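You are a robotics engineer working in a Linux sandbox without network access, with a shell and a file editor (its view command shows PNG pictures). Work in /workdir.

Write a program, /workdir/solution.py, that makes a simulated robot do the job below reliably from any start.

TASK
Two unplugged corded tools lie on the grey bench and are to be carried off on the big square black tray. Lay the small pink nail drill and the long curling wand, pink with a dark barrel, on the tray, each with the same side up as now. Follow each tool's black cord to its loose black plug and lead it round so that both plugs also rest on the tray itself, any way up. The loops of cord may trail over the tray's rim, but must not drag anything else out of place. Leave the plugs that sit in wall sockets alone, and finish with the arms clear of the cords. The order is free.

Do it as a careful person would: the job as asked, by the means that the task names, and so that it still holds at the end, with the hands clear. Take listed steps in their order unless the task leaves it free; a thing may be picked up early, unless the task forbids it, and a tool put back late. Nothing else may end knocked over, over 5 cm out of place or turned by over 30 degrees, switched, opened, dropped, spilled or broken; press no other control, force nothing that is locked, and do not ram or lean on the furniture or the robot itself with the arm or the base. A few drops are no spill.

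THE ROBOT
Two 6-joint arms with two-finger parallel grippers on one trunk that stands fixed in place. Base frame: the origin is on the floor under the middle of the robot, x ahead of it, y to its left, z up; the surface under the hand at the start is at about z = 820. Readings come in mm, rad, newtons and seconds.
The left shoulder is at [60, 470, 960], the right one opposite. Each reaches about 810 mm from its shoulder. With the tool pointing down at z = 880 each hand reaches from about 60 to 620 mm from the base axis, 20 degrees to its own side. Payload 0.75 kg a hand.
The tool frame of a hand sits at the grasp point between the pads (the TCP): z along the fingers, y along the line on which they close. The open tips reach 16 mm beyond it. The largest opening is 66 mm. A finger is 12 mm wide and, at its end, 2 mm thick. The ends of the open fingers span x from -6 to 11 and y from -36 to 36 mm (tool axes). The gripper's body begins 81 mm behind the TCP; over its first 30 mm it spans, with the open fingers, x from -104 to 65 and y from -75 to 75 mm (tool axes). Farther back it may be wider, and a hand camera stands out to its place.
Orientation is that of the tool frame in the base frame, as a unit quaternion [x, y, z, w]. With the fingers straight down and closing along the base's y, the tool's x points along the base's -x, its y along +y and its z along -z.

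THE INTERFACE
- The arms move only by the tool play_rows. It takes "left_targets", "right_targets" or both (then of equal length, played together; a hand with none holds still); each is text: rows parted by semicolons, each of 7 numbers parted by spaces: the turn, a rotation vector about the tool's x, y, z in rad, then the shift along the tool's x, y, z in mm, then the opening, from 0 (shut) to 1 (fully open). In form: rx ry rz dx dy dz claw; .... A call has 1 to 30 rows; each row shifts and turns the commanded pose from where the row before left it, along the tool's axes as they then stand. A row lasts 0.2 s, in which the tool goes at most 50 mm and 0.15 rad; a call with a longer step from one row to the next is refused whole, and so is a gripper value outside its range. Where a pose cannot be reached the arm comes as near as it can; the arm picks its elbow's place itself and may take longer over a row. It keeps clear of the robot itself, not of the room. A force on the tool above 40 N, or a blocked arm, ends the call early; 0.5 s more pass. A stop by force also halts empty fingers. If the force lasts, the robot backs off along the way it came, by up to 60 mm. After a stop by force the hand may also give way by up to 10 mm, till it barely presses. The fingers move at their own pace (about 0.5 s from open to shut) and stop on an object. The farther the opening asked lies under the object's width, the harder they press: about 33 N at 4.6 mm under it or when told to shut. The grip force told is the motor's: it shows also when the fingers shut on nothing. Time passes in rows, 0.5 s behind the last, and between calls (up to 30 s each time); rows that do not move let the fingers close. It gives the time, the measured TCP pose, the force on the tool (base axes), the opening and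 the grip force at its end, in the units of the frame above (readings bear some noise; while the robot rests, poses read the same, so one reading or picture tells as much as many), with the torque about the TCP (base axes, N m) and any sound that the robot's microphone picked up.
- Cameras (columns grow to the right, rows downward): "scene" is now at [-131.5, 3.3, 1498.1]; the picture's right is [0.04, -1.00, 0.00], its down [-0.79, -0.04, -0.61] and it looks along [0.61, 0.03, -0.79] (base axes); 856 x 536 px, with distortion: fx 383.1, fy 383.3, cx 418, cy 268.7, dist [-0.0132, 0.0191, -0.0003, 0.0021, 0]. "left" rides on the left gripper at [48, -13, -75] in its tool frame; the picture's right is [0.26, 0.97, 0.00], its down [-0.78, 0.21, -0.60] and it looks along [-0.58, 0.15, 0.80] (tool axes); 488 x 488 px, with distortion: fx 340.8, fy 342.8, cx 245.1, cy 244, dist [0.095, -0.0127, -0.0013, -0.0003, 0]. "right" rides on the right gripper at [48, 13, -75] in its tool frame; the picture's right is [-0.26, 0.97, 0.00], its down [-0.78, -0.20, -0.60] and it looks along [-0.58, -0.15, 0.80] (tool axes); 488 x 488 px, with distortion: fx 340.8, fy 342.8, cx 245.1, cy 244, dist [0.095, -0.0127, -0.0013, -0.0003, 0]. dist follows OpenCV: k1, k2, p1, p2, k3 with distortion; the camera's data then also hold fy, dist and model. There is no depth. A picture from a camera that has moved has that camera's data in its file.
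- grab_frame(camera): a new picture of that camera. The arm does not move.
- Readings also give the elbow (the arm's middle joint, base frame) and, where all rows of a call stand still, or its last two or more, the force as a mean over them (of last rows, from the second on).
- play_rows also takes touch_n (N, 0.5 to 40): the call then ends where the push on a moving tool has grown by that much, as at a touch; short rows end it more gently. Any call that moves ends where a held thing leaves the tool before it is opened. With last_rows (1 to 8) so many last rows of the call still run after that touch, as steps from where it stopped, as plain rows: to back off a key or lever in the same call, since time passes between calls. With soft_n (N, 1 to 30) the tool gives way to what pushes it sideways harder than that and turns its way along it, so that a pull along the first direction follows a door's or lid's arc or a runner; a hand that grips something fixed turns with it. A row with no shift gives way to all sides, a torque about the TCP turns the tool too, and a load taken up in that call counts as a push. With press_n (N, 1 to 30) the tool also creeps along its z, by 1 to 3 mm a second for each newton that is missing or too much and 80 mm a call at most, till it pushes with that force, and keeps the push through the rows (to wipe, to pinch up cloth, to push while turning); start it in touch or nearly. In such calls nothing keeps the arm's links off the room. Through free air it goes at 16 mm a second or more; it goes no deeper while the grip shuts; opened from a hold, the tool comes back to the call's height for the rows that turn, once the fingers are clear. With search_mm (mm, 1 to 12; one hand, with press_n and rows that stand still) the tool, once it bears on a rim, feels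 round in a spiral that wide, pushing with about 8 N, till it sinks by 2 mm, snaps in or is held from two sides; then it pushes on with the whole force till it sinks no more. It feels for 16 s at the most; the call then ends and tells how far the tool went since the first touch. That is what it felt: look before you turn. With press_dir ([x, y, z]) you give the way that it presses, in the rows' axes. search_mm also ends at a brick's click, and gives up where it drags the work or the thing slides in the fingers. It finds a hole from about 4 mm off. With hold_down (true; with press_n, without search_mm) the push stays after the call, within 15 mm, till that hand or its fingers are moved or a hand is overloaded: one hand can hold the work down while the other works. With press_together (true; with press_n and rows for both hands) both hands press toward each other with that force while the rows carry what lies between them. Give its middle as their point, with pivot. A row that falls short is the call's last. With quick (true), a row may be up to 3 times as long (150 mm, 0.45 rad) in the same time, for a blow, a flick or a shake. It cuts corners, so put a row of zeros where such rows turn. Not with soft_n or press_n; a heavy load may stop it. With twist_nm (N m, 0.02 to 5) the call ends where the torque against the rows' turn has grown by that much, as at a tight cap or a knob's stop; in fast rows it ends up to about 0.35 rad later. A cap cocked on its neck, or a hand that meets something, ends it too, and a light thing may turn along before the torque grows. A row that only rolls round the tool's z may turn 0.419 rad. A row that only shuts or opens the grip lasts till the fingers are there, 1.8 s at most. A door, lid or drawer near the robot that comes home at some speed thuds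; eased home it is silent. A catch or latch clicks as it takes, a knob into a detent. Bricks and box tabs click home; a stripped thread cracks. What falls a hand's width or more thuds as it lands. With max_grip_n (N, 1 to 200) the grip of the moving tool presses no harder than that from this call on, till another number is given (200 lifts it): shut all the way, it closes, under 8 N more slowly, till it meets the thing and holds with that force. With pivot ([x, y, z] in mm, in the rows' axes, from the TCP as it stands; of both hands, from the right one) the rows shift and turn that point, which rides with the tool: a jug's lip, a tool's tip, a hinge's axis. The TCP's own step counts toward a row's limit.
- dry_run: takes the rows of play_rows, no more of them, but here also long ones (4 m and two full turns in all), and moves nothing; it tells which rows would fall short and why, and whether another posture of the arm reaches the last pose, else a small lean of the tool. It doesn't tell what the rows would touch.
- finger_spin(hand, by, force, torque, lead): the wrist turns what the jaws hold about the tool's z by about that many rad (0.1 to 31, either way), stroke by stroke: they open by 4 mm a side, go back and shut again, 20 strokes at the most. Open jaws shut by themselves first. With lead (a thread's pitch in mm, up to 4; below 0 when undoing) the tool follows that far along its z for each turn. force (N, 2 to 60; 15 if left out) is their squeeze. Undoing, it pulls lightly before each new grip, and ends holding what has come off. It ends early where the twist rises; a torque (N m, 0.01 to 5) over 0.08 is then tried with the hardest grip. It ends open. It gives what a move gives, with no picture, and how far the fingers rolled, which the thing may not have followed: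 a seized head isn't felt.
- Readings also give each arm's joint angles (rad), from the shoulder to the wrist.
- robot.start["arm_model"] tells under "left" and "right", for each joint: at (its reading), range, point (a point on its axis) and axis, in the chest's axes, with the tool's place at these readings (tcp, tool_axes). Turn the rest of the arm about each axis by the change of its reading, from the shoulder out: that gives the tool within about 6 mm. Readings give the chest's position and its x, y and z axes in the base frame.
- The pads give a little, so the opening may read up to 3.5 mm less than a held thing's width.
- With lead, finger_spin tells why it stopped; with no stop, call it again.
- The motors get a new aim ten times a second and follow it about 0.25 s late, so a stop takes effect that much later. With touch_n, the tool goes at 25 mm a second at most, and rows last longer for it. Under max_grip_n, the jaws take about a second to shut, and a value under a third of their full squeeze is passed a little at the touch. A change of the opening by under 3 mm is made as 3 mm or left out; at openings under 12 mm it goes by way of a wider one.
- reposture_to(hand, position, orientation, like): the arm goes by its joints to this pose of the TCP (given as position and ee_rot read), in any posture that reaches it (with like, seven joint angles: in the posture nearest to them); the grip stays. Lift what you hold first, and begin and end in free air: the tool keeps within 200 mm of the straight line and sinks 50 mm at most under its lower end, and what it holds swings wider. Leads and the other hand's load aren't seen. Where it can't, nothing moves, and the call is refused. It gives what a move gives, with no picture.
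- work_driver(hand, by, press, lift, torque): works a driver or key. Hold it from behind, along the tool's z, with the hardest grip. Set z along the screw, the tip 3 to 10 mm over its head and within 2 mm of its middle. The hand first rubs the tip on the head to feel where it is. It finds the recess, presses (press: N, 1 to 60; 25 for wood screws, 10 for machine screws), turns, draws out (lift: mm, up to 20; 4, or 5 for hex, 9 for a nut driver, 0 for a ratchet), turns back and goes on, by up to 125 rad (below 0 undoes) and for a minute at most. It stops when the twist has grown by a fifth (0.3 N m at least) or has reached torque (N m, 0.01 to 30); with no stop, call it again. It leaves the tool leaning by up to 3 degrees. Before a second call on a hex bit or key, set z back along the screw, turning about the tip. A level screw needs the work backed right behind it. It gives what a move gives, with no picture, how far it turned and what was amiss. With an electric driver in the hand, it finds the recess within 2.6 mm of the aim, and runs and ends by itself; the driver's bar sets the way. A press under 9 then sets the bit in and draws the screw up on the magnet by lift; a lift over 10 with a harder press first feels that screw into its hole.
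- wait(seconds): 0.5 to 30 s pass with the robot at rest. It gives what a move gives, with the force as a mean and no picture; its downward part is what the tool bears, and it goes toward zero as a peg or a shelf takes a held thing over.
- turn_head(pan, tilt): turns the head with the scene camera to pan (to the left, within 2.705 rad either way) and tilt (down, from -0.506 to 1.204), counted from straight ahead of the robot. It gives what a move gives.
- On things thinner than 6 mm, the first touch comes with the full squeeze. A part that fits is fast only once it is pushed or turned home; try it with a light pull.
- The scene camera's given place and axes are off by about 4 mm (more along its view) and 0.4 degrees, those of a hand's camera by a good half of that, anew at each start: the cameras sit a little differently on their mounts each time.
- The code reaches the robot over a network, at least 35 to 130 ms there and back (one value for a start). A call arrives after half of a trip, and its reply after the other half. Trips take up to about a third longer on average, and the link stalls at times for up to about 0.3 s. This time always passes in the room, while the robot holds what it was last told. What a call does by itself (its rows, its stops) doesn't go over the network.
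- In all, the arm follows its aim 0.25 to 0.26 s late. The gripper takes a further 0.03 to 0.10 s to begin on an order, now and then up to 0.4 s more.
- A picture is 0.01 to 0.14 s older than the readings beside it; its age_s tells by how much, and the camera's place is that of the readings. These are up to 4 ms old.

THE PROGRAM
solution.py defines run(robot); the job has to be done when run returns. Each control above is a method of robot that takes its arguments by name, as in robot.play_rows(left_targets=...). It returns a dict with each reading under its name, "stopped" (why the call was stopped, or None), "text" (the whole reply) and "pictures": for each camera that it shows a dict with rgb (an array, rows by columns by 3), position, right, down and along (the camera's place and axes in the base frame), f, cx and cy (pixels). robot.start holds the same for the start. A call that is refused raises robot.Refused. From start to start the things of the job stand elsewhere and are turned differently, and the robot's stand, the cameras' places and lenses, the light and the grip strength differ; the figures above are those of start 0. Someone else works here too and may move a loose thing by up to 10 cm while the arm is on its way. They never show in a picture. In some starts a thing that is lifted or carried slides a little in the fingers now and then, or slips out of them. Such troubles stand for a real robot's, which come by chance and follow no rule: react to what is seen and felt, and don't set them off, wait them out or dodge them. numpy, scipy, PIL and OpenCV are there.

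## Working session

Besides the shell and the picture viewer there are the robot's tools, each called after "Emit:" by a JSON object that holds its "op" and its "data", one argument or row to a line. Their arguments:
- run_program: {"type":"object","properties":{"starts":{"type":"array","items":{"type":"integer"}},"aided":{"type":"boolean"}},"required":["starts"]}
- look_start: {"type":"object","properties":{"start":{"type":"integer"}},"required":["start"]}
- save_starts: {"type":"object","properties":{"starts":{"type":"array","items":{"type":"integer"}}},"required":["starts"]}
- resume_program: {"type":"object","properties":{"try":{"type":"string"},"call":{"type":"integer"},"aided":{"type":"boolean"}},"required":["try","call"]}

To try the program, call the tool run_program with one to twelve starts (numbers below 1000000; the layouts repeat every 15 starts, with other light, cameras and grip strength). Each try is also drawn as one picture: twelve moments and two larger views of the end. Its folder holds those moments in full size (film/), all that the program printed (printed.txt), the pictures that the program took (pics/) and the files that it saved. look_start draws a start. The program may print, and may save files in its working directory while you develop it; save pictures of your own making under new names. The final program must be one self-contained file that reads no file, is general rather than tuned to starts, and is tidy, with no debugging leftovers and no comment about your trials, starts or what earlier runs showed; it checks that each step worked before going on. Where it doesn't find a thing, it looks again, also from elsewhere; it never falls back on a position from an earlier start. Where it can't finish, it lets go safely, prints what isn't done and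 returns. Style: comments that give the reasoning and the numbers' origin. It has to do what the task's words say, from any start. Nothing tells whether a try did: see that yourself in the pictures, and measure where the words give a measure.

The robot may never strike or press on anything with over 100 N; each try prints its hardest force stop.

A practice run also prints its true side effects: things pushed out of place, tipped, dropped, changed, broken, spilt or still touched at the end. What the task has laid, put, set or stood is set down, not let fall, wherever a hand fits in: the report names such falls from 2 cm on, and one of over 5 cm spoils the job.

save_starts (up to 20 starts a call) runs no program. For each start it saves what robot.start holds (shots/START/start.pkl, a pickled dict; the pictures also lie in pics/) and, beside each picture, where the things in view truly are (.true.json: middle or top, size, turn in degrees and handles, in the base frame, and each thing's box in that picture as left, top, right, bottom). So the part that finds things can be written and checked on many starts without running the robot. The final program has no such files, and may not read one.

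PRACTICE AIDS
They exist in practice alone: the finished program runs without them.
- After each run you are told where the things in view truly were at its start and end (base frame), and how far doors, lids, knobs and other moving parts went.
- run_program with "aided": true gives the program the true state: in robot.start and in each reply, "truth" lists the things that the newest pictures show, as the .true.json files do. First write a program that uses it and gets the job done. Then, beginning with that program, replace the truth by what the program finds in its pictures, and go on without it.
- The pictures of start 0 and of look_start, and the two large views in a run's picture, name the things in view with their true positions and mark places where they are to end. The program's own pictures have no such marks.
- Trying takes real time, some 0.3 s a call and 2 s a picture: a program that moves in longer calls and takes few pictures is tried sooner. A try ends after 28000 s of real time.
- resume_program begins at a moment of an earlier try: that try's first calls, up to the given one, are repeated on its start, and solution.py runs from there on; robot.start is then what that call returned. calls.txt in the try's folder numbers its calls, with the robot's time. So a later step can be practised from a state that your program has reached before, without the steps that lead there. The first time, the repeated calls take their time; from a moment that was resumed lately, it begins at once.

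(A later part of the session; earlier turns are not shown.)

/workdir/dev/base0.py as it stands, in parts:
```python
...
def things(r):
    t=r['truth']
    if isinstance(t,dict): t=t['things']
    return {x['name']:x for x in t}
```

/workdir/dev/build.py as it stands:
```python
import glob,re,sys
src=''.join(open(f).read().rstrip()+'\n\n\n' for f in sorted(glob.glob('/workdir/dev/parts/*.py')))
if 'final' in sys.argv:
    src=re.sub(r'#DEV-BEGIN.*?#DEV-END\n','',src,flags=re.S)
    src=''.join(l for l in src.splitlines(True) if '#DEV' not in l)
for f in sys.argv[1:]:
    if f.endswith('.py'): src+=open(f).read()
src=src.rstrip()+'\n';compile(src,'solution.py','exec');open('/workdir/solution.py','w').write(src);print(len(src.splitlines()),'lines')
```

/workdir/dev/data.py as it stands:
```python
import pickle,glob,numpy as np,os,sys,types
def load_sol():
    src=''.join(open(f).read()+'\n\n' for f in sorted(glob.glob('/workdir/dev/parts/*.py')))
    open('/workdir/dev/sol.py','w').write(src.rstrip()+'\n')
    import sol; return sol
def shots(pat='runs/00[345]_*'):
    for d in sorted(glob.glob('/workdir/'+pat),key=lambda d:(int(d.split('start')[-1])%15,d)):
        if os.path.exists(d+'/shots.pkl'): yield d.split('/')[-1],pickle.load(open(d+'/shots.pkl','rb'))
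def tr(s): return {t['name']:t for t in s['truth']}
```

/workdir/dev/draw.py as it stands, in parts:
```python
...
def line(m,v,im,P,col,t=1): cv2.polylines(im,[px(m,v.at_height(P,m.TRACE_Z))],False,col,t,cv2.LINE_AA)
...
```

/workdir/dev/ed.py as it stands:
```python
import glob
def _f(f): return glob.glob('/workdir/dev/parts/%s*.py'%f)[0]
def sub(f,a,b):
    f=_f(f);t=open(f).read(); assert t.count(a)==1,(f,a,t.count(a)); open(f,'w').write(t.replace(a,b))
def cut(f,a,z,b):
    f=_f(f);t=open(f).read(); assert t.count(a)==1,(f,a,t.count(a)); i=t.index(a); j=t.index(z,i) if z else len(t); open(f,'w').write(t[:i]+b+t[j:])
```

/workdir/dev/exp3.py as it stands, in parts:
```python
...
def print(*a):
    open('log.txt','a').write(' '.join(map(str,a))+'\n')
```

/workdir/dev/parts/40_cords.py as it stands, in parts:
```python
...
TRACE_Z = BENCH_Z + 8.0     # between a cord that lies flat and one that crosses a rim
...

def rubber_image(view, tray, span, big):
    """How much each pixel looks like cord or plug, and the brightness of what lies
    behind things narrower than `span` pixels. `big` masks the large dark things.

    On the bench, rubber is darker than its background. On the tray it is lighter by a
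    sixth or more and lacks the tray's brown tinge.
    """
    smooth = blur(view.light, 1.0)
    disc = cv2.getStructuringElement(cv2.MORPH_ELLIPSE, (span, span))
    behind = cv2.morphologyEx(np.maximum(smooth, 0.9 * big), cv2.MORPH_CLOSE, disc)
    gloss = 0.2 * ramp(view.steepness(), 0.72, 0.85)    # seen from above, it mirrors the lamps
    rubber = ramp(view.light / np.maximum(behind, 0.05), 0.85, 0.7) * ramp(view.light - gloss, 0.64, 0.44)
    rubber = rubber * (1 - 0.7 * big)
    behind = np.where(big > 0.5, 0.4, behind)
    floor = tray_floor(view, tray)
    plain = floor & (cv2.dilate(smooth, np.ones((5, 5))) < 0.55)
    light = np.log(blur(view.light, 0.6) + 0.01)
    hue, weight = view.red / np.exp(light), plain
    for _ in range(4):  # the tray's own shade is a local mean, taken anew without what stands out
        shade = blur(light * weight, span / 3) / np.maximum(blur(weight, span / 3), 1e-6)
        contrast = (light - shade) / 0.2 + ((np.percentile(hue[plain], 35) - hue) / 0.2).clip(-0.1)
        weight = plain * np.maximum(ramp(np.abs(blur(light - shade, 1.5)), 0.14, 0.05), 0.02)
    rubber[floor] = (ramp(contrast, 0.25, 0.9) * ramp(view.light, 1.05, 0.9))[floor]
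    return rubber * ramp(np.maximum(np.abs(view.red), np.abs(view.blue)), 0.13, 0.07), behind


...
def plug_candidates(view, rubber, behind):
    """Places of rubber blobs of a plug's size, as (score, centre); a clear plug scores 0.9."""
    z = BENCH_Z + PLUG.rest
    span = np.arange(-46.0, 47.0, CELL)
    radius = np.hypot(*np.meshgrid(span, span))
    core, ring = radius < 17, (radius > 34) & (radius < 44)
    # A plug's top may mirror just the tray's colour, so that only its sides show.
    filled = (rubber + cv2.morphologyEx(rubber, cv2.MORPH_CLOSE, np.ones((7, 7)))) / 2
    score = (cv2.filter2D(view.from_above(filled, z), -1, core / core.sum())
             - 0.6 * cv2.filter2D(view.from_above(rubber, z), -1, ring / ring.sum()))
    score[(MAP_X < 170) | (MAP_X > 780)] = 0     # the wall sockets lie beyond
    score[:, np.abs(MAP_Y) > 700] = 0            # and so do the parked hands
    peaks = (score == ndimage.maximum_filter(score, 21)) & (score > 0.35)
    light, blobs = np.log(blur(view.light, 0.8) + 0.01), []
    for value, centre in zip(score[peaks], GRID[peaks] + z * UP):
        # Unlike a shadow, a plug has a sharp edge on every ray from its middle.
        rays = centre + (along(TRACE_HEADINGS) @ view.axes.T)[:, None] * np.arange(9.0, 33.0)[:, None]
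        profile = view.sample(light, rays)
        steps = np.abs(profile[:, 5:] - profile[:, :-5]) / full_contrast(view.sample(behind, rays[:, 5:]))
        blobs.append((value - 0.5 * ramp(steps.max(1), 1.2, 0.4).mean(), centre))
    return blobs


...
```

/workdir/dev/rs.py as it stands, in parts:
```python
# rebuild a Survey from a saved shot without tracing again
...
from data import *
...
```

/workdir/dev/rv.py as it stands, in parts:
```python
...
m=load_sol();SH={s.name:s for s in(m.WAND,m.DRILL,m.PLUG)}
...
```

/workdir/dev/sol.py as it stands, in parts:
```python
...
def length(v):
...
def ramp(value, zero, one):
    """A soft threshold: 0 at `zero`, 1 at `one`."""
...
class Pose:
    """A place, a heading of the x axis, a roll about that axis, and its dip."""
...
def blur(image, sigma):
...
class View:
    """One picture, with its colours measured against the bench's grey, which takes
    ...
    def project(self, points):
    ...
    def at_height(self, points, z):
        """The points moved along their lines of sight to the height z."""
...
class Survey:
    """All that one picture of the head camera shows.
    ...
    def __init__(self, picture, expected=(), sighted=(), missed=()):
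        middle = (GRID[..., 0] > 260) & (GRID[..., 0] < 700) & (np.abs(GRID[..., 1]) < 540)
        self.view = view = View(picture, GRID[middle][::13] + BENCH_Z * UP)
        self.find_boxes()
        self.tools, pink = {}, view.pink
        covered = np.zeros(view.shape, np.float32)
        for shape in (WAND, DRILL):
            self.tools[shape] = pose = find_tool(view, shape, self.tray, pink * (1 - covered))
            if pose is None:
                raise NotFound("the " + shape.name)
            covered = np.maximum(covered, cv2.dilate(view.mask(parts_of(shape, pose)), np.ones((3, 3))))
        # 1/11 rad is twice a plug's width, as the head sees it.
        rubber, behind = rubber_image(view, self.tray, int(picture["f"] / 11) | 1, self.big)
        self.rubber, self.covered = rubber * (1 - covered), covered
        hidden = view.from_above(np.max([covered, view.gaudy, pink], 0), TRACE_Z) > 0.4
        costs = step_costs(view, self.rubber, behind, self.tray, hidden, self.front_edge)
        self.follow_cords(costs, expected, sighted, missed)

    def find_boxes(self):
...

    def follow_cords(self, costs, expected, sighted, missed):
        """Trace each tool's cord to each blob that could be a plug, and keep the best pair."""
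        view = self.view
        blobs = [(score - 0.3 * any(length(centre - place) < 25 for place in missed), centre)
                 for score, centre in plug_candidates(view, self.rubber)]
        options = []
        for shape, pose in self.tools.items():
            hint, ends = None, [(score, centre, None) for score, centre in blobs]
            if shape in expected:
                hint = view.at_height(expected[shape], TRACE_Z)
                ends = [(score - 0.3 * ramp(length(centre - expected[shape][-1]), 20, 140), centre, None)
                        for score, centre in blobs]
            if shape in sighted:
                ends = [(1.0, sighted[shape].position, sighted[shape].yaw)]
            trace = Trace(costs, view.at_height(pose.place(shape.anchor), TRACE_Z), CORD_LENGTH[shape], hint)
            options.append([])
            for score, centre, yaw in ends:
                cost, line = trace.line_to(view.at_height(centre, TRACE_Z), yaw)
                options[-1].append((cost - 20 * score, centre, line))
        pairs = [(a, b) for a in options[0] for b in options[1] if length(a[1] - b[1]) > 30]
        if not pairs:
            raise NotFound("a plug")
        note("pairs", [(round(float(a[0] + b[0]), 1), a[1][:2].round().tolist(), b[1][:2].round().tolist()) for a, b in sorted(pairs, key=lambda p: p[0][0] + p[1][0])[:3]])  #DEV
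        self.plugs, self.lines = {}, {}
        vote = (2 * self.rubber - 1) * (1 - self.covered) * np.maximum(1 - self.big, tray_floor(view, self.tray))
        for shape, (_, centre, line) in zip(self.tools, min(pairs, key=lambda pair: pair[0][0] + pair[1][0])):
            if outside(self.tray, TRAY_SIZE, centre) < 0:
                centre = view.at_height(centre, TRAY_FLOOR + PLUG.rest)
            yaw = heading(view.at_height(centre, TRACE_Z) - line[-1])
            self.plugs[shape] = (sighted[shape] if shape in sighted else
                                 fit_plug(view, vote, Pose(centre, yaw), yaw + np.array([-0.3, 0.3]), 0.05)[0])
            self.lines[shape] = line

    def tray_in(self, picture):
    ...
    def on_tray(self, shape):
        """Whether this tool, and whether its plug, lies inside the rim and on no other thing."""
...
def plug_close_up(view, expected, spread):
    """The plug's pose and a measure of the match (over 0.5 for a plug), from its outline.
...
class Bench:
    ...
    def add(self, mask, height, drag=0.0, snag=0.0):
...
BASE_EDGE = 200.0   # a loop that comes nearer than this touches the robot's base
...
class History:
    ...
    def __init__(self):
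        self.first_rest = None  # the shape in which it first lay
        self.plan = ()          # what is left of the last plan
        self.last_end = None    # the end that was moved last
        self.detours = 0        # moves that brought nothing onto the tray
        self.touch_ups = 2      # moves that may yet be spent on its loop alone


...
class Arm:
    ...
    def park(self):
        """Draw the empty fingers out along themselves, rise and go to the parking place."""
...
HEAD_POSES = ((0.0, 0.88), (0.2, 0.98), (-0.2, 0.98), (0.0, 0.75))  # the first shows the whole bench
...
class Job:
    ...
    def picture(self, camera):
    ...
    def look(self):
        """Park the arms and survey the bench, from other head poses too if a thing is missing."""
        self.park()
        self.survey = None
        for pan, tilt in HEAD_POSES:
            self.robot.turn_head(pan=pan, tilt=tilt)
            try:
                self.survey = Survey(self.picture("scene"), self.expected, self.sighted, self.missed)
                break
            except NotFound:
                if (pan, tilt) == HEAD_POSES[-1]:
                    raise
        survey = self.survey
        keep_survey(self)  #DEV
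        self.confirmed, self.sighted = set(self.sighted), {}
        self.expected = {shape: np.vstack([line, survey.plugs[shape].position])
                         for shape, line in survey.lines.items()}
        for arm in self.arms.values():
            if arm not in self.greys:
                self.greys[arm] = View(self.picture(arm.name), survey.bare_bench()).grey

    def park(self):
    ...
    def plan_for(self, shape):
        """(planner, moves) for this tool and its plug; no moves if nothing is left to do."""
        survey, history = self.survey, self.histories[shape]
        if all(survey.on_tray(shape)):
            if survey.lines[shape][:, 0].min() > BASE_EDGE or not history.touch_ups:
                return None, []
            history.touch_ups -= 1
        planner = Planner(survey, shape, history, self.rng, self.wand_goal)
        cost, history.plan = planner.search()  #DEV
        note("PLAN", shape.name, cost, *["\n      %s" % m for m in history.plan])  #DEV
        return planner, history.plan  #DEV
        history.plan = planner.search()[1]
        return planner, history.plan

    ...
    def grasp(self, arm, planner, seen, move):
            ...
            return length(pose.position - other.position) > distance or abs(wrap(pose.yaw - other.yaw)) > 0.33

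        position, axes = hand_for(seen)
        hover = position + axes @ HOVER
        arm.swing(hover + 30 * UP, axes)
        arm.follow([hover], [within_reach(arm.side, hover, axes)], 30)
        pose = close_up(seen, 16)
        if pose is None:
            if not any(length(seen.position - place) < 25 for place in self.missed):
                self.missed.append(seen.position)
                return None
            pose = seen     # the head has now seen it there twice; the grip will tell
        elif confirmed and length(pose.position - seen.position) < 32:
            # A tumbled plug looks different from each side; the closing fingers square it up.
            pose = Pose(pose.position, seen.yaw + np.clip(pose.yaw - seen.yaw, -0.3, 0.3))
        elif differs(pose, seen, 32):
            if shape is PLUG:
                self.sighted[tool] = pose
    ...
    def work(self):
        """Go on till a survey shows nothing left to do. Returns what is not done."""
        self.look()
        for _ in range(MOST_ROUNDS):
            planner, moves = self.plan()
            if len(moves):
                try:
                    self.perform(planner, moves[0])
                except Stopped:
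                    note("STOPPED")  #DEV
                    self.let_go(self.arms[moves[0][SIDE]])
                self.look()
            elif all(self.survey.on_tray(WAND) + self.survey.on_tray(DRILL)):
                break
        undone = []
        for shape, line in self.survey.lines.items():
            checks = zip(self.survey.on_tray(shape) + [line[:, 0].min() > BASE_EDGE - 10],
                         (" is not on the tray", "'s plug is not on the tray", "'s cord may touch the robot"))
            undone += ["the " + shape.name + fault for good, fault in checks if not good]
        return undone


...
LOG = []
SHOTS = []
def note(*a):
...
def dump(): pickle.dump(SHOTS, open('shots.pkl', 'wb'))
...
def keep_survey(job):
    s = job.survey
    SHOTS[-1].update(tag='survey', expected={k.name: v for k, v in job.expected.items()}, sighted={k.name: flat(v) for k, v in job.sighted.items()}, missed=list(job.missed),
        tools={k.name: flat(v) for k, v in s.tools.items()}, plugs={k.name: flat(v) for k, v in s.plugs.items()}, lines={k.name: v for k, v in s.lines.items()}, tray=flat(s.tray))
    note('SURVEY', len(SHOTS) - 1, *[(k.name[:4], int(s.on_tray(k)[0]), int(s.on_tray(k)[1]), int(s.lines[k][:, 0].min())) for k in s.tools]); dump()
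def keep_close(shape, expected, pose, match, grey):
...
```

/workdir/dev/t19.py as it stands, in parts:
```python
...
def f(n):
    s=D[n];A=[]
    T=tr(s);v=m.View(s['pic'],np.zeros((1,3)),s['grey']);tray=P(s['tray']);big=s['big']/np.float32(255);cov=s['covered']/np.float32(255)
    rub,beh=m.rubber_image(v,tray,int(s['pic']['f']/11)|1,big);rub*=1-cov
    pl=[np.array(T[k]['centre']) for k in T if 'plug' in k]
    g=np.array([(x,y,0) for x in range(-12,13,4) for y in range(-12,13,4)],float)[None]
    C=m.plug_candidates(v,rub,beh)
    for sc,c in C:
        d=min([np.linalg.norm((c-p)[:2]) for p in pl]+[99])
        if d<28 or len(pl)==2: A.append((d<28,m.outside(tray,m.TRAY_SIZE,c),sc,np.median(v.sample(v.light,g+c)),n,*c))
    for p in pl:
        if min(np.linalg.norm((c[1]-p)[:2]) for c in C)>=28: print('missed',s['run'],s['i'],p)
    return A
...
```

View /workdir/view/a.png

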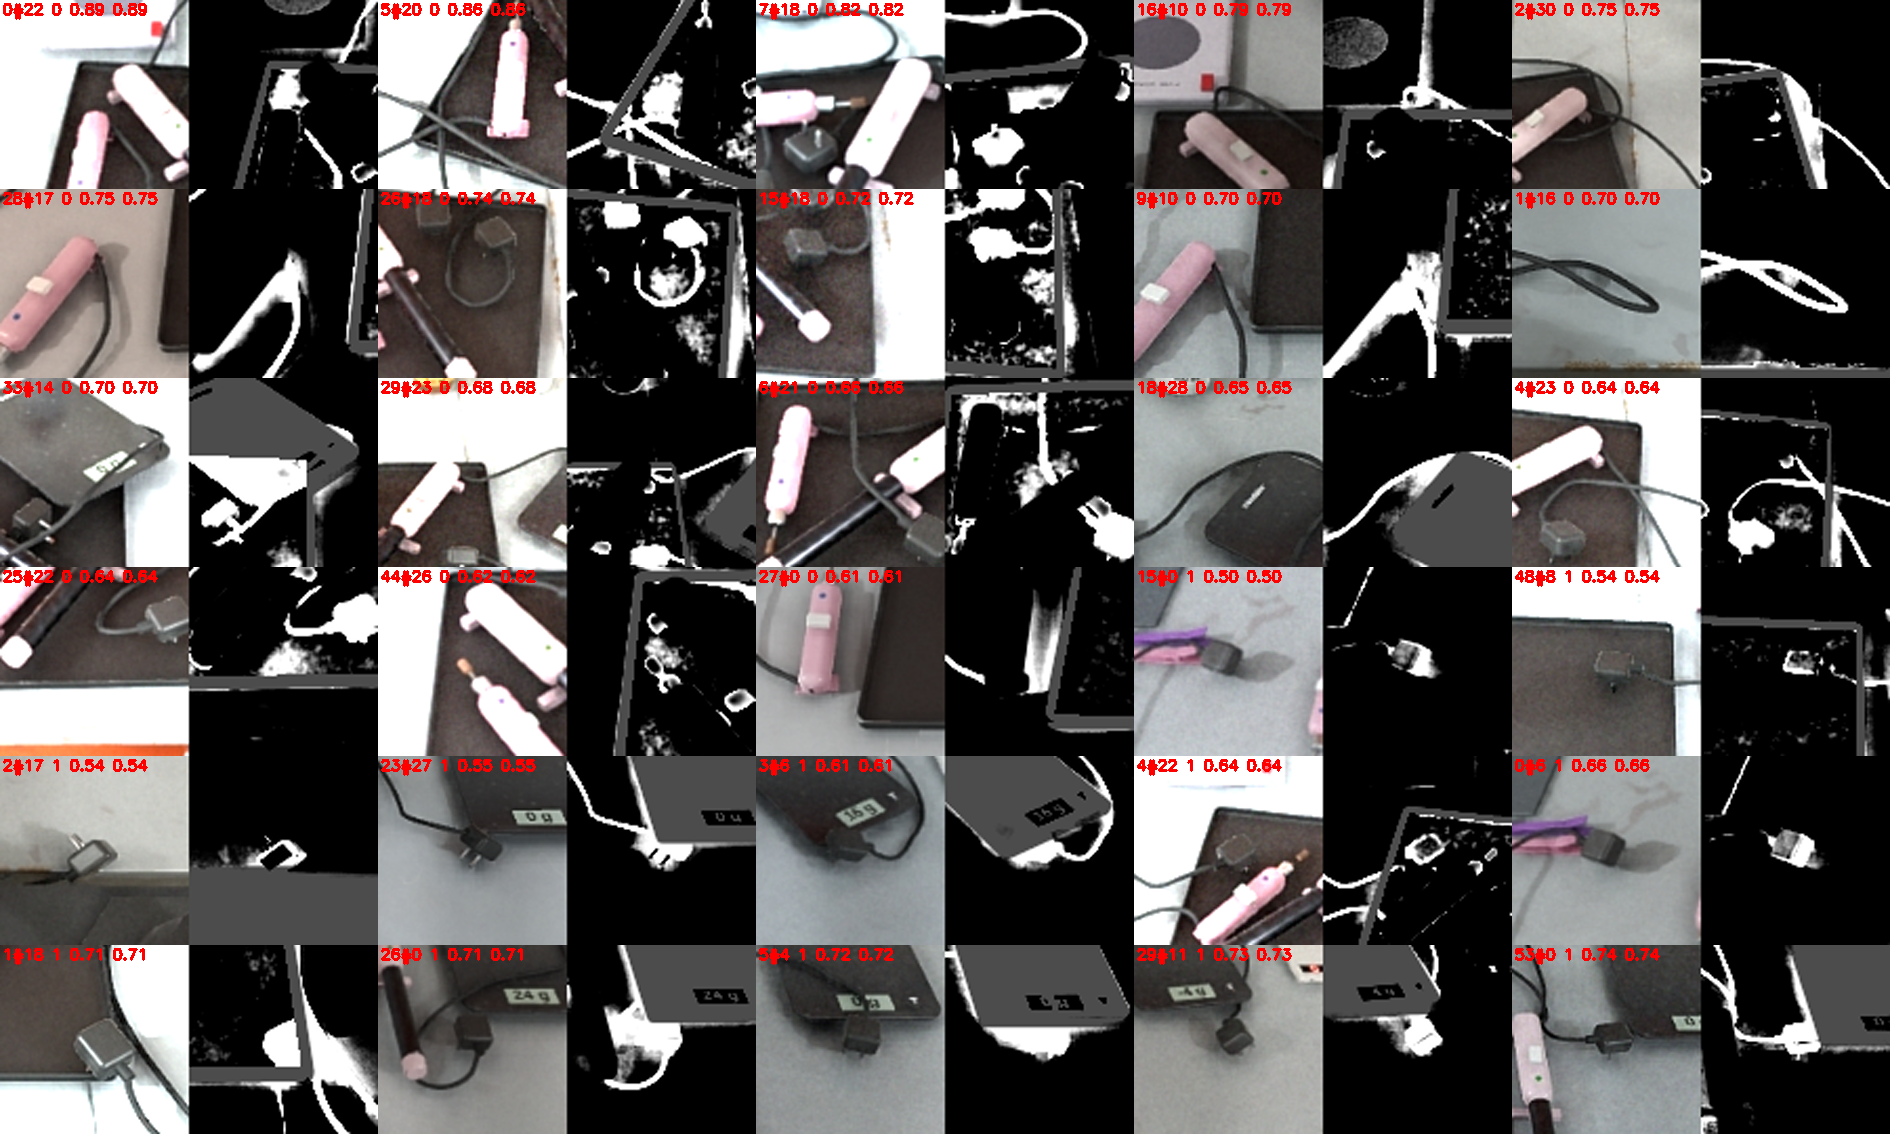

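```bash
cd /workdir/dev && cat > e2.py <<'E'
from ed import *
cut('40','''    plain = floor & (cv2''','''    return rubber * ramp(np.max''','''    plain = floor & (cv2.dilate(smooth, np.ones((5, 5))) < 0.55) & (covered < 0.1)
    light, weight = np.log(blur(view.light, 0.6) + 0.01), plain
    for _ in range(3):
        # The tray's own shade is a mean without what stands out: a near one follows its
        # gloss, a wide one bridges the shadows on it.
        shade = np.maximum(*[blur(light * weight, sigma) / np.maximum(blur(weight, sigma), 1e-6)
                             for sigma in (span / 3, 0.8 * span)])
        weight = plain * np.maximum(ramp(np.abs(blur(light - shade, 1.5)), 0.14, 0.05), 0.02)
    hue = view.red / np.exp(light)
    contrast = (light - shade) / 0.2 + ((np.percentile(hue[floor], 35) - hue) / 0.2).clip(-0.1)
    rubber[floor] = (ramp(contrast, 0.25, 0.9) * ramp(view.light, 1.05, 0.9))[floor]
    rubber *= 1 - covered
''')
sub('40','def rubber_image(view, tray, span, big):','def rubber_image(view, tray, span, big, covered):')
sub('40',"`big` masks the large dark things.","`big` masks the large dark things, `covered` the tools.")
sub('50','''        rubber, behind = rubber_image(view, self.tray, int(picture["f"] / 11) | 1, self.big)
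        self.rubber, self.covered = rubber * (1 - covered), covered
''','''        self.rubber, behind = rubber_image(view, self.tray, int(picture["f"] / 11) | 1, self.big, covered)
        self.covered = covered
''')
sub('50','''        self.follow_cords(costs, expected, sighted, missed)
''','''        blobs = [(score - 0.3 * any(length(centre - place) < 25 for place in missed), centre)
                 for score, centre in plug_candidates(view, self.rubber, behind)]
        self.follow_cords(costs, blobs, expected, sighted)
''')
cut('50','''    def follow_cords''','''            if shape in sighted:''','''    def follow_cords(self, costs, blobs, expected, sighted):
        """Trace each tool's cord to each blob that could be a plug, and keep the best pair."""
        view, options = self.view, []
        for shape, pose in self.tools.items():
            hint, ends = None, [(score, centre, None) for score, centre in blobs if score > 0.3]
            if shape in expected:
                hint = view.at_height(expected[shape], TRACE_Z)
                ends = [(score - 0.3 * ramp(length(centre - expected[shape][-1]), 20, 140), centre, None)
                        for score, centre, _ in ends]
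''')
E
python e2.py; sed -i 's/|1,big);rub\*=1-cov/|1,big,cov)/' t19.py; sed -i "s/|1,s\['big'\]\/np.float32(255));rub.*/|1,s['big']\/np.float32(255),s['covered']\/np.float32(255))/" t20.py; python t19.py; python t20.py
```

```text
missed 008_start1 22 [ 301. -142.  845.]
missed 008_start1 24 [ 301. -142.  845.]
missed 007_start2 21 [ 228. -413.  840.]
missed 007_start2 23 [ 228. -413.  840.]
missed 007_start2 26 [ 228. -413.  840.]
1 bench 402 score [0.5  0.57 0.72 0.88 0.94 0.96 0.98]
1 rim 5 score [0.78 0.78 0.78 0.8  0.84 0.84 0.85]
1 tray 222 score [0.28 0.55 0.84 0.96 0.99 1.   1.  ]
0 bench 3263 score [-0.14 -0.09 -0.03  0.12  0.4   0.58  0.75]
0 rim 794 score [0.01 0.1  0.16 0.31 0.56 0.68 0.79]
0 tray 394 score [-0.    0.08  0.18  0.37  0.53  0.61  0.69]
```

View /workdir/view/a.png

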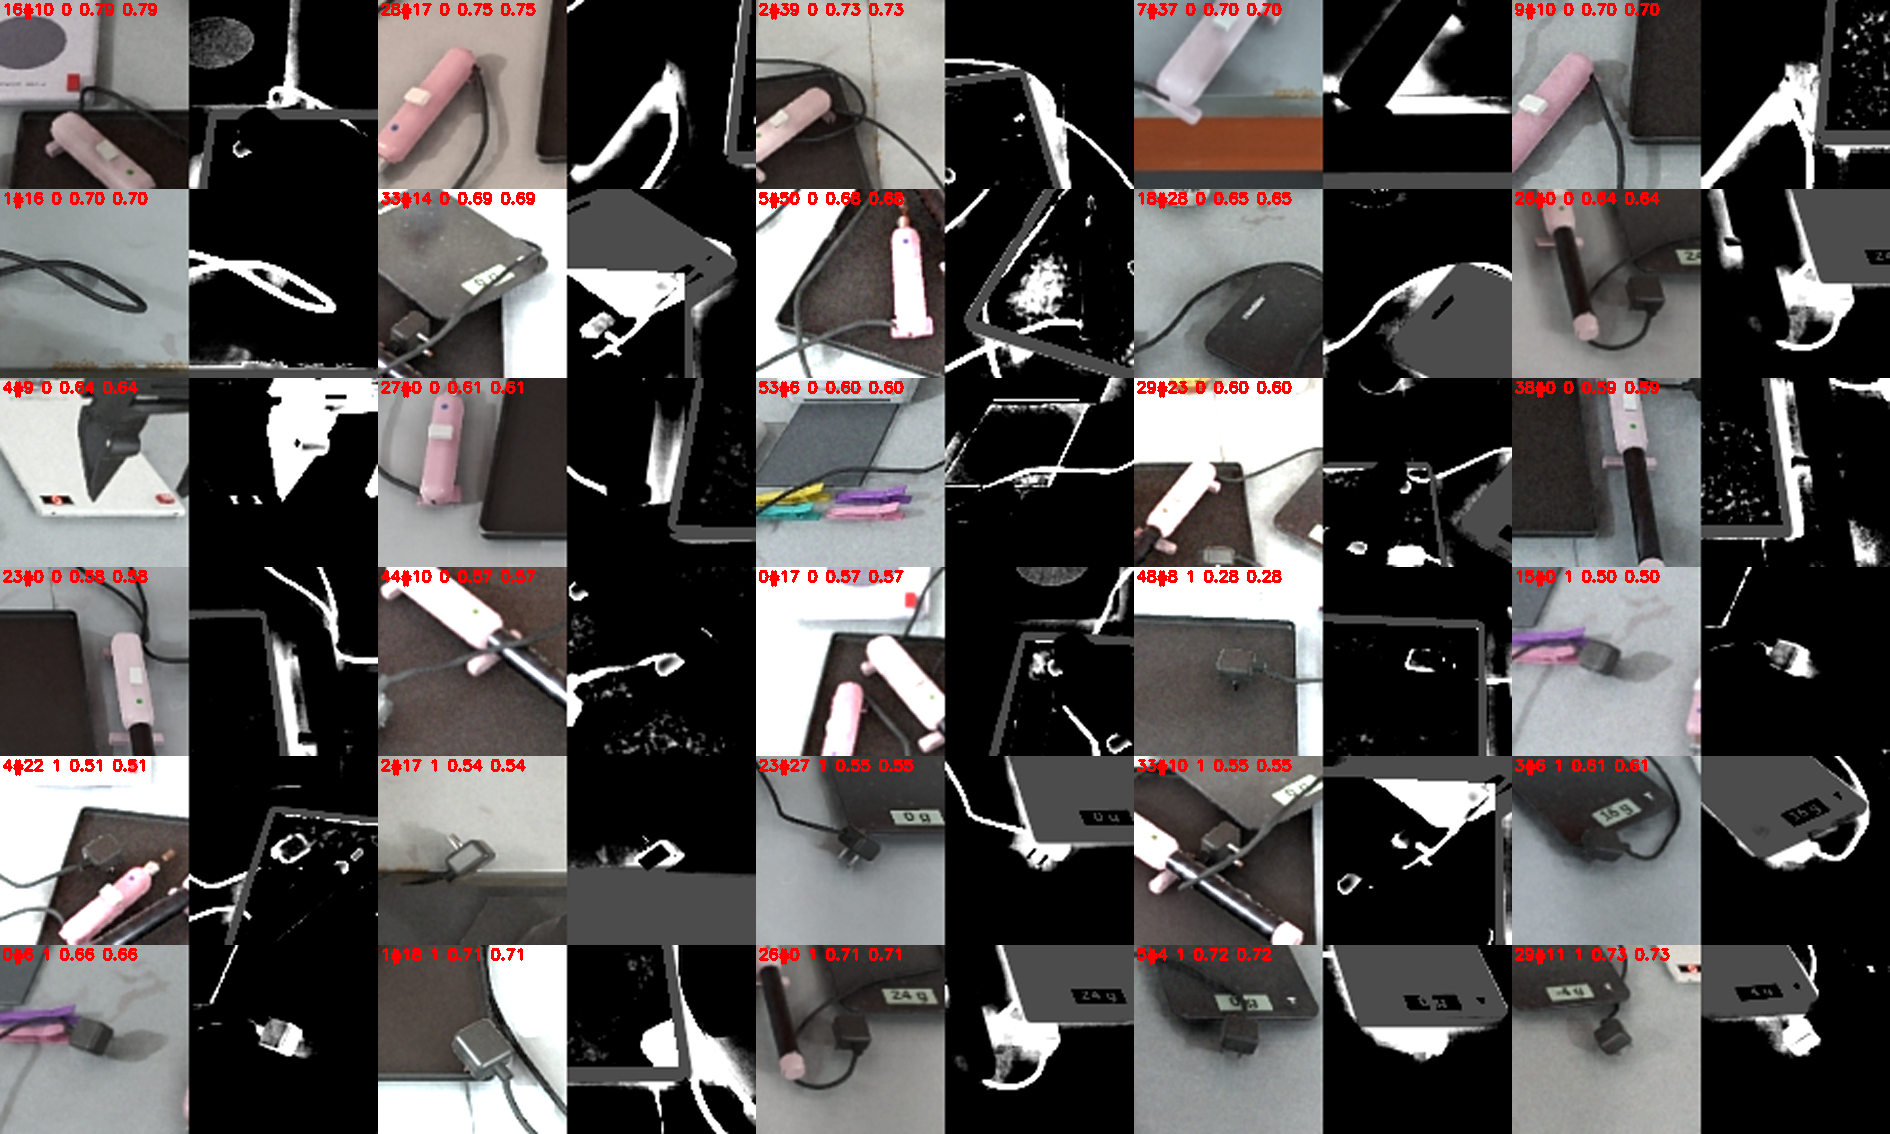

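```bash
cd /workdir/dev && cat > t21.py <<'E'
from rs import *
from multiprocessing import Pool
import time
D=pickle.load(open('surveys2.pkl','rb'));A=np.load('A.npy')
def zoom(s,c,z):
    v=m.View(s['pic'],np.zeros((1,3)),s['grey']);u,w=v.project(c).astype(int)-32;p=dict(s['pic']);u=max(u,0)
    p['rgb']=cv2.resize(p['rgb'][w:w+64,u:u+64].astype('f4'),None,fx=z,fy=z,interpolation=cv2.INTER_CUBIC).clip(0)
    p.update(f=p['f']*z,fy=p.get('fy',p['f'])*z,cx=(p['cx']-u+.5)*z-.5,cy=(p['cy']-w+.5)*z-.5)
    return m.View(p,np.zeros((1,3)),s['grey'])
J=[]
for t,order,N in((0,np.argsort(-A[:,2]),20),(1,np.argsort(A[:,2]),26)):
    seen=set()
    for k in order:
        a=A[k];s=D[int(a[4])];key=(s['run'][4:],a[1]<0)
        if a[0]!=t or key in seen: continue
        seen.add(key);J.append(a)
        if len(seen)==N: break
def f(a):
    s=D[int(a[4])];t=time.time();return '%s#%d %d tray%d %.2f | '%(s['run'],s['i'],a[0],a[1]<0,a[2])+' '.join('%.2f'%m.plug_close_up(zoom(s,a[5:8],z),m.Pose(a[5:8],0),6)[1] for z in(1,2,3))+' %.1fs'%(time.time()-t)
print('\n'.join(Pool(2).map(f,J)))
E
python t21.py
```

```text
009_start16#10 0 tray0 0.79 | 0.87 0.81 0.80 2.0s
009_start28#17 0 tray0 0.75 | 0.74 0.52 0.44 2.5s
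007_start2#39 0 tray0 0.73 | 0.86 0.80 0.75 1.6s
007_start7#37 0 tray0 0.70 | 0.65 0.47 0.42 1.7s
006_start9#10 0 tray0 0.70 | 0.73 0.69 0.61 1.9s
007_start1#16 0 tray0 0.70 | 0.75 0.71 0.64 2.0s
010_start33#14 0 tray1 0.69 | 0.72 0.59 0.57 2.2s
007_start5#50 0 tray1 0.68 | 0.36 0.31 0.26 2.0s
009_start18#28 0 tray0 0.65 | 0.64 0.59 0.55 2.1s
009_start26#0 0 tray0 0.64 | 0.74 0.59 0.51 2.1s
007_start4#9 0 tray0 0.64 | 0.71 0.61 0.53 2.5s
009_start27#0 0 tray0 0.61 | 0.72 0.67 0.55 2.3s
007_start5#26 0 tray0 0.61 | 0.71 0.63 0.54 2.2s
007_start4#20 0 tray1 0.61 | 0.69 0.67 0.60 2.0s
012_start53#6 0 tray0 0.60 | 0.78 0.80 0.73 2.0s
009_start29#23 0 tray1 0.60 | 0.93 0.94 0.93 2.0s
010_start38#0 0 tray0 0.59 | 0.76 0.67 0.61 2.0s
012_start53#22 0 tray1 0.58 | 0.75 0.75 0.70 2.2s
009_start23#0 0 tray0 0.58 | 0.70 0.59 0.54 2.3s
010_start44#10 0 tray1 0.57 | 0.80 0.67 0.56 1.9s
012_start48#8 1 tray1 0.28 | 0.62 0.67 0.66 1.7s
009_start15#0 1 tray0 0.50 | 0.78 0.72 0.67 1.7s
008_start4#22 1 tray1 0.51 | 0.69 0.75 0.70 1.6s
007_start2#17 1 tray0 0.54 | 0.74 0.79 0.77 1.8s
009_start23#27 1 tray0 0.55 | 0.76 0.63 0.58 2.1s
010_start33#10 1 tray1 0.55 | 0.83 0.76 0.71 1.9s
007_start3#6 1 tray0 0.61 | 0.72 0.65 0.61 2.0s
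007_start0#6 1 tray0 0.66 | 0.88 0.85 0.80 2.0s
008_start1#18 1 tray1 0.71 | 0.90 0.87 0.86 2.1s
008_start2#25 1 tray1 0.71 | 0.77 0.74 0.70 2.0s
009_start26#0 1 tray0 0.71 | 0.82 0.80 0.77 2.6s
007_start1#14 1 tray0 0.72 | 0.82 0.78 0.76 2.7s
008_start5#4 1 tray0 0.72 | 0.75 0.75 0.69 2.7s
009_start29#11 1 tray0 0.73 | 0.88 0.83 0.82 2.9s
012_start53#0 1 tray0 0.74 | 0.85 0.86 0.87 2.7s
008_start7#18 1 tray1 0.75 | 0.95 0.88 0.79 2.3s
007_start4#55 1 tray0 0.76 | 0.92 0.93 0.91 2.2s
010_start44#10 1 tray1 0.77 | 0.81 0.76 0.69 1.9s
007_start7#37 1 tray0 0.77 | 0.91 0.86 0.83 1.8s
009_start18#18 1 tray0 0.78 | 0.77 0.78 0.74 2.0s
012_start59#0 1 tray0 0.78 | 0.84 0.85 0.82 2.1s
010_start33#0 1 tray0 0.79 | 0.89 0.87 0.83 2.0s
010_start42#6 1 tray0 0.79 | 0.89 0.88 0.86 2.7s
009_start18#24 1 tray1 0.80 | 0.85 0.83 0.79 2.3s
010_start44#0 1 tray0 0.80 | 0.86 0.85 0.82 2.9s
010_start38#0 1 tray0 0.80 | 0.86 0.83 0.86 2.4s
```

```bash
cd /workdir/dev && cat > e2.py <<'E'
from ed import *
cut('40','''        shade = np.maximum(*[''','''        weight = plain * np.max''','''        near, wide = (blur(light * weight, sigma) / np.maximum(blur(weight, sigma), 1e-6)
                      for sigma in (span / 3, 0.8 * span))
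        shade = np.maximum(near, wide - 0.05)
''')
sub('50',' for score, centre in blobs if score > 0.3]',' for score, centre in blobs if score > 0.2]')
sub('40','(score > 0.35)','(score > 0.25)')
E
python e2.py; cat > t22.py <<'E'
from rs import *
from multiprocessing import Pool
D=pickle.load(open('surveys2.pkl','rb'))
def f(n):
    s=D[n];T=tr(s)
    try:o=m.Survey(s['pic'],{SH[k]:v for k,v in s['expected'].items()})
    except m.NotFound as e: return (n,99,99,0,str(e),0)
    e=[np.linalg.norm(o.plugs[k].position[:2]-T[k.name+' plug']['centre'][:2]) if k.name+' plug' in T else -1 for k in o.plugs]
    old=max(np.linalg.norm(s['plugs'][k.name][:2]-T[k.name+' plug']['centre'][:2]) if k.name+' plug' in T else -1 for k in o.plugs)
    p=eval(m.LOG[-1][6:]);return (n,*e,p[0][0],p[1][0],old)
R=Pool(2).map(f,[n for n,s in enumerate(D) if s['run']>'008']);pickle.dump(R,open('R.pkl','wb'))
for r in R:
    if max(r[1:3])>22 or min(r[1:3])<0 or r[5]>22: print(D[r[0]]['run'],D[r[0]]['i'],np.round(r[1:3]),r[3],r[4],'old %d'%r[5])
G=np.array([r for r in R if max(r[1:3])<=22 and min(r[1:3])>=0]);q=[0,2,10,50,90,98,100];print(len(R),len(G),np.percentile(G[:,3],q),np.percentile(G[:,4]-G[:,3],q),np.percentile(G[:,1:3],q))
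E
time python t22.py
```

```text
Still running in the background as job /tmp/bash_jobs.1000/d048553b606a (pid 6272).
```

```bash
cat /tmp/bash_jobs.1000/d048553b606a/stdout; cd /workdir/dev; MAX=6 python rv.py 3 '012_start49'
```

```text
008_start1 18 [26. 11.] -18.7 -14.1 old 26
008_start1 22 [32. 11.] -22.3 -9.9 old 32
008_start1 24 [31. 11.] -22.1 -10.7 old 12
008_start2 0 [23. 13.] -20.8 -9.1 old 23
008_start2 6 [23. 11.] -16.6 0.9 old 22
008_start2 10 [23. 13.] -18.4 2.1 old 22
008_start2 13 [23. 14.] -10.9 6.5 old 22
008_start2 17 [28. 15.] -16.5 -5.0 old 27
008_start2 19 [29. 15.] -23.0 -6.2 old 15
008_start2 21 [29. 14.] -20.4 -5.4 old 15
009_start18 14 [ 8. 19.] -28.9 -19.9 old 54
010_start33 10 [62. 11.] -14.1 -13.3 old 54
010_start33 14 [ 9. 12.] -16.3 -16.2 old 57
010_start33 18 [ 9. 10.] -17.5 -16.3 old 59
012_start48 6 [14. 13.] -22.4 -16.7 old 109
012_start48 8 [112.  13.] -21.6 -16.2 old 107
012_start48 11 [16. 13.] -23.1 -22.5 old 111
012_start48 13 [14. 13.] -23.2 -22.3 old 123
012_start48 16 [13. 13.] -22.4 -21.2 old 108
012_start48 24 [ 6. 13.] -21.0 -12.5 old 32
009_start27 6 [-1. 14.] -4.3 -1.9 old 15
009_start27 9 [-1. 14.] -10.1 -4.5 old 14
009_start27 11 [-1. 14.] -10.3 -4.6 old 14
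009_start27 15 [-1. 14.] -5.1 -2.4 old 14
009_start27 17 [-1. 14.] -13.4 -3.2 old 14
009_start27 20 [-1. 14.] -12.6 -0.6 old 14
009_start27 23 [-1. 15.] 0.1 0.7 old 15
009_start27 25 [-1. 14.] -5.2 -2.4 old 15
009_start27 28 [-1. 14.] -6.5 -2.1 old 14
009_start27 31 [-1. 14.] -5.6 -1.8 old 14
009_start27 35 [-1. 14.] -0.1 1.0 old 15
009_start27 37 [-1. 14.] -11.0 -7.3 old 15
009_start27 40 [-1. 14.] -10.7 -8.7 old 15
009_start27 42 [-1. 14.] -1.8 -1.7 old 15
009_start27 44 [-1. 14.] -4.9 -1.8 old 14
009_start27 47 [-1. 14.] -3.5 -0.1 old 15
009_start27 50 [-1. 14.] -2.2 -1.0 old 15
009_start27 53 [-1. 14.] -1.3 -1.1 old 14
188 158 [-33.6  -32.87 -30.53 -27.05 -21.88 -16.43 -12.7 ] [ 0.1  1.2  5.8 13.1 17.2 20.1 27.2] [ 0.5   1.59  3.91 10.03 15.11 18.65 21.1 ]
```

View /workdir/view/a.png

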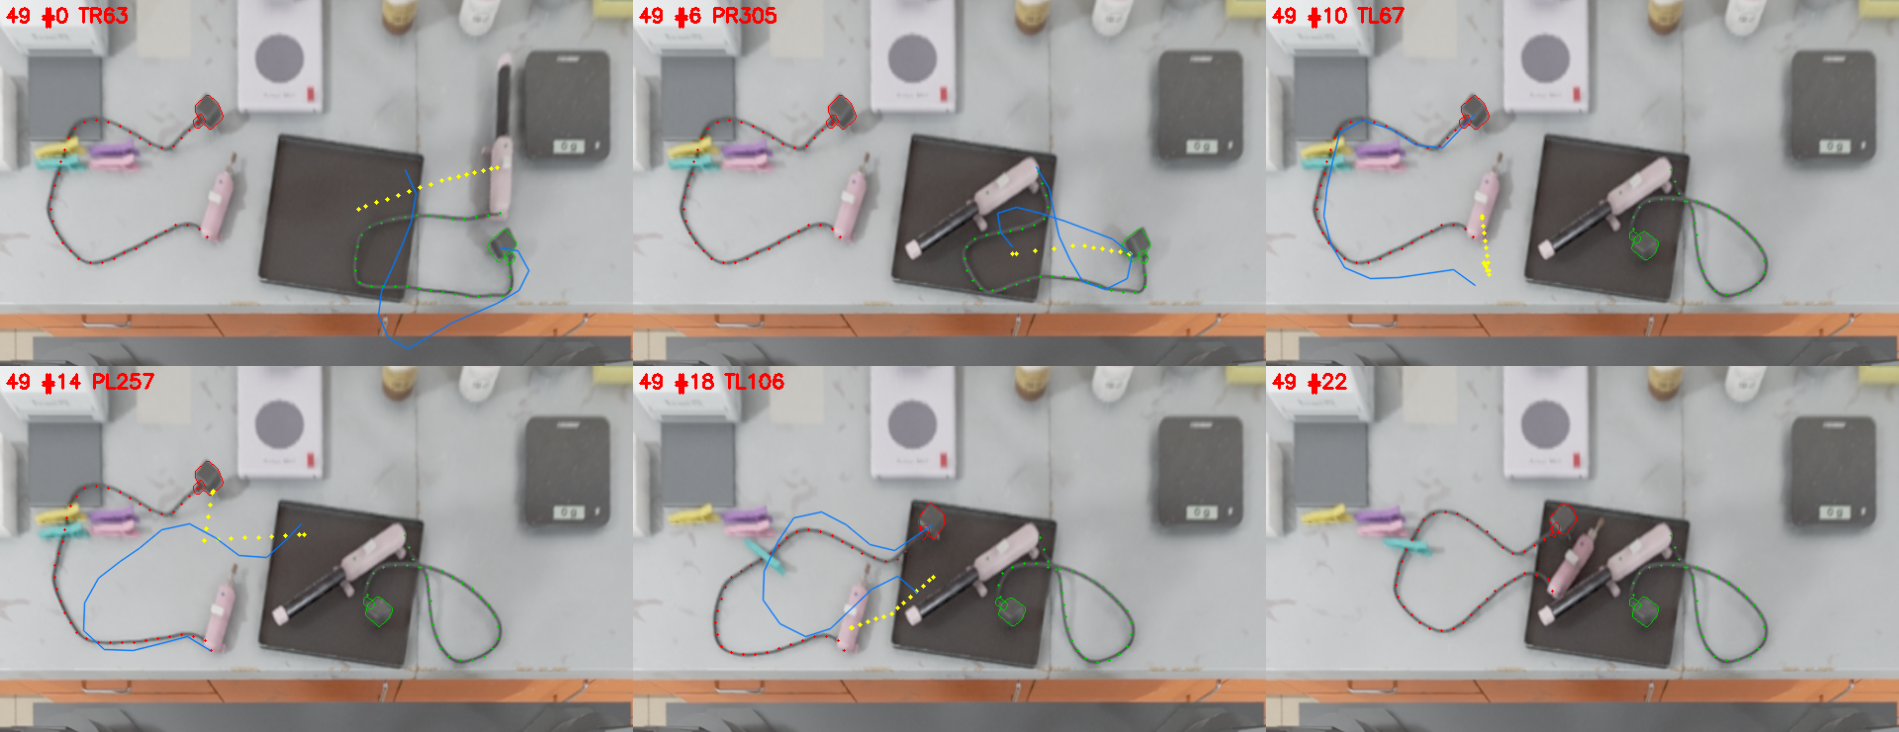

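```bash
cd /workdir/dev && cat > e2.py <<'E'
from ed import *
sub('50','self.plugs, self.lines = {}, {}','self.plugs, self.lines, self.doubts = {}, {}, {}')
sub('50','for shape, (_, centre, line) in zip','for shape, (cost, centre, line) in zip')
sub('50','            self.lines[shape] = line\n','''            # A clear cord and plug cost about -13; a line forced through to a shadow, over 0.
            self.lines[shape], self.doubts[shape] = line, max(cost + 2, 0)
''')
cut('90','''        """Park the arms and survey''','''        keep_survey''','''        """Park the arms and survey the bench; from other head poses too, if a thing is
        missing or in doubt."""
        self.park()
        found = []
        for pan, tilt in HEAD_POSES:
            self.robot.turn_head(pan=pan, tilt=tilt)
            try:
                survey = Survey(self.picture("scene"), self.expected, self.sighted, self.missed)
            except NotFound:
                if not found and (pan, tilt) == HEAD_POSES[-1]:
                    raise
                continue
            survey.shot = SHOTS[-1]  #DEV
            found.append((sum(survey.doubts.values()), pan, tilt, survey))
            if not any(survey.doubts.values()):
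                break
        _, pan, tilt, survey = min(found)
        self.robot.turn_head(pan=pan, tilt=tilt)
        self.survey = survey
''')
sub('99','''    s = job.survey
    SHOTS[-1]''','''    s = job.survey
    if s.shot is not SHOTS[-1]: SHOTS.append(dict(s.shot))
    note('doubts', list(s.doubts.values()))
    SHOTS[-1]''')
sub('90','''        if all(survey.on_tray(shape)):
            if survey.lines''','''        if survey.doubts[shape] and history.misses >= 3:    # the hand cameras can't find it either
            return None, []
        if all(survey.on_tray(shape)):
            if survey.lines''')
sub('90','''            if not any(length(seen.position - place) < 25 for place in self.missed):
''','''            if self.survey.doubts[tool] or not any(length(seen.position - place) < 25 for place in self.missed):
''')
sub('90','''        if pose is None:
            note("NO GRASP")  #DEV
''','''        planner.history.misses = planner.history.misses + 1 if pose is None else 0
        if pose is None:
            note("NO GRASP")  #DEV
''')
sub('90','''            checks = zip(self.survey.on_tray(shape) + [line[:, 0].min() > BASE_EDGE - 10],
                         (" is not on the tray", "'s plug is not on the tray", "'s cord may touch the robot"))
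''','''            checks = zip(self.survey.on_tray(shape) + [not self.survey.doubts[shape], line[:, 0].min() > BASE_EDGE - 10],
                         (" is not on the tray", "'s plug is not on the tray", "'s plug was not found for sure",
                          "'s cord may touch the robot"))
''')
sub('75','''        self.touch_ups = 2 ''','''        self.misses = 0         # grasps in a row that came to nothing
        self.touch_ups = 2 ''')
E
python e2.py; python build.py
```

```text
1870 lines
```

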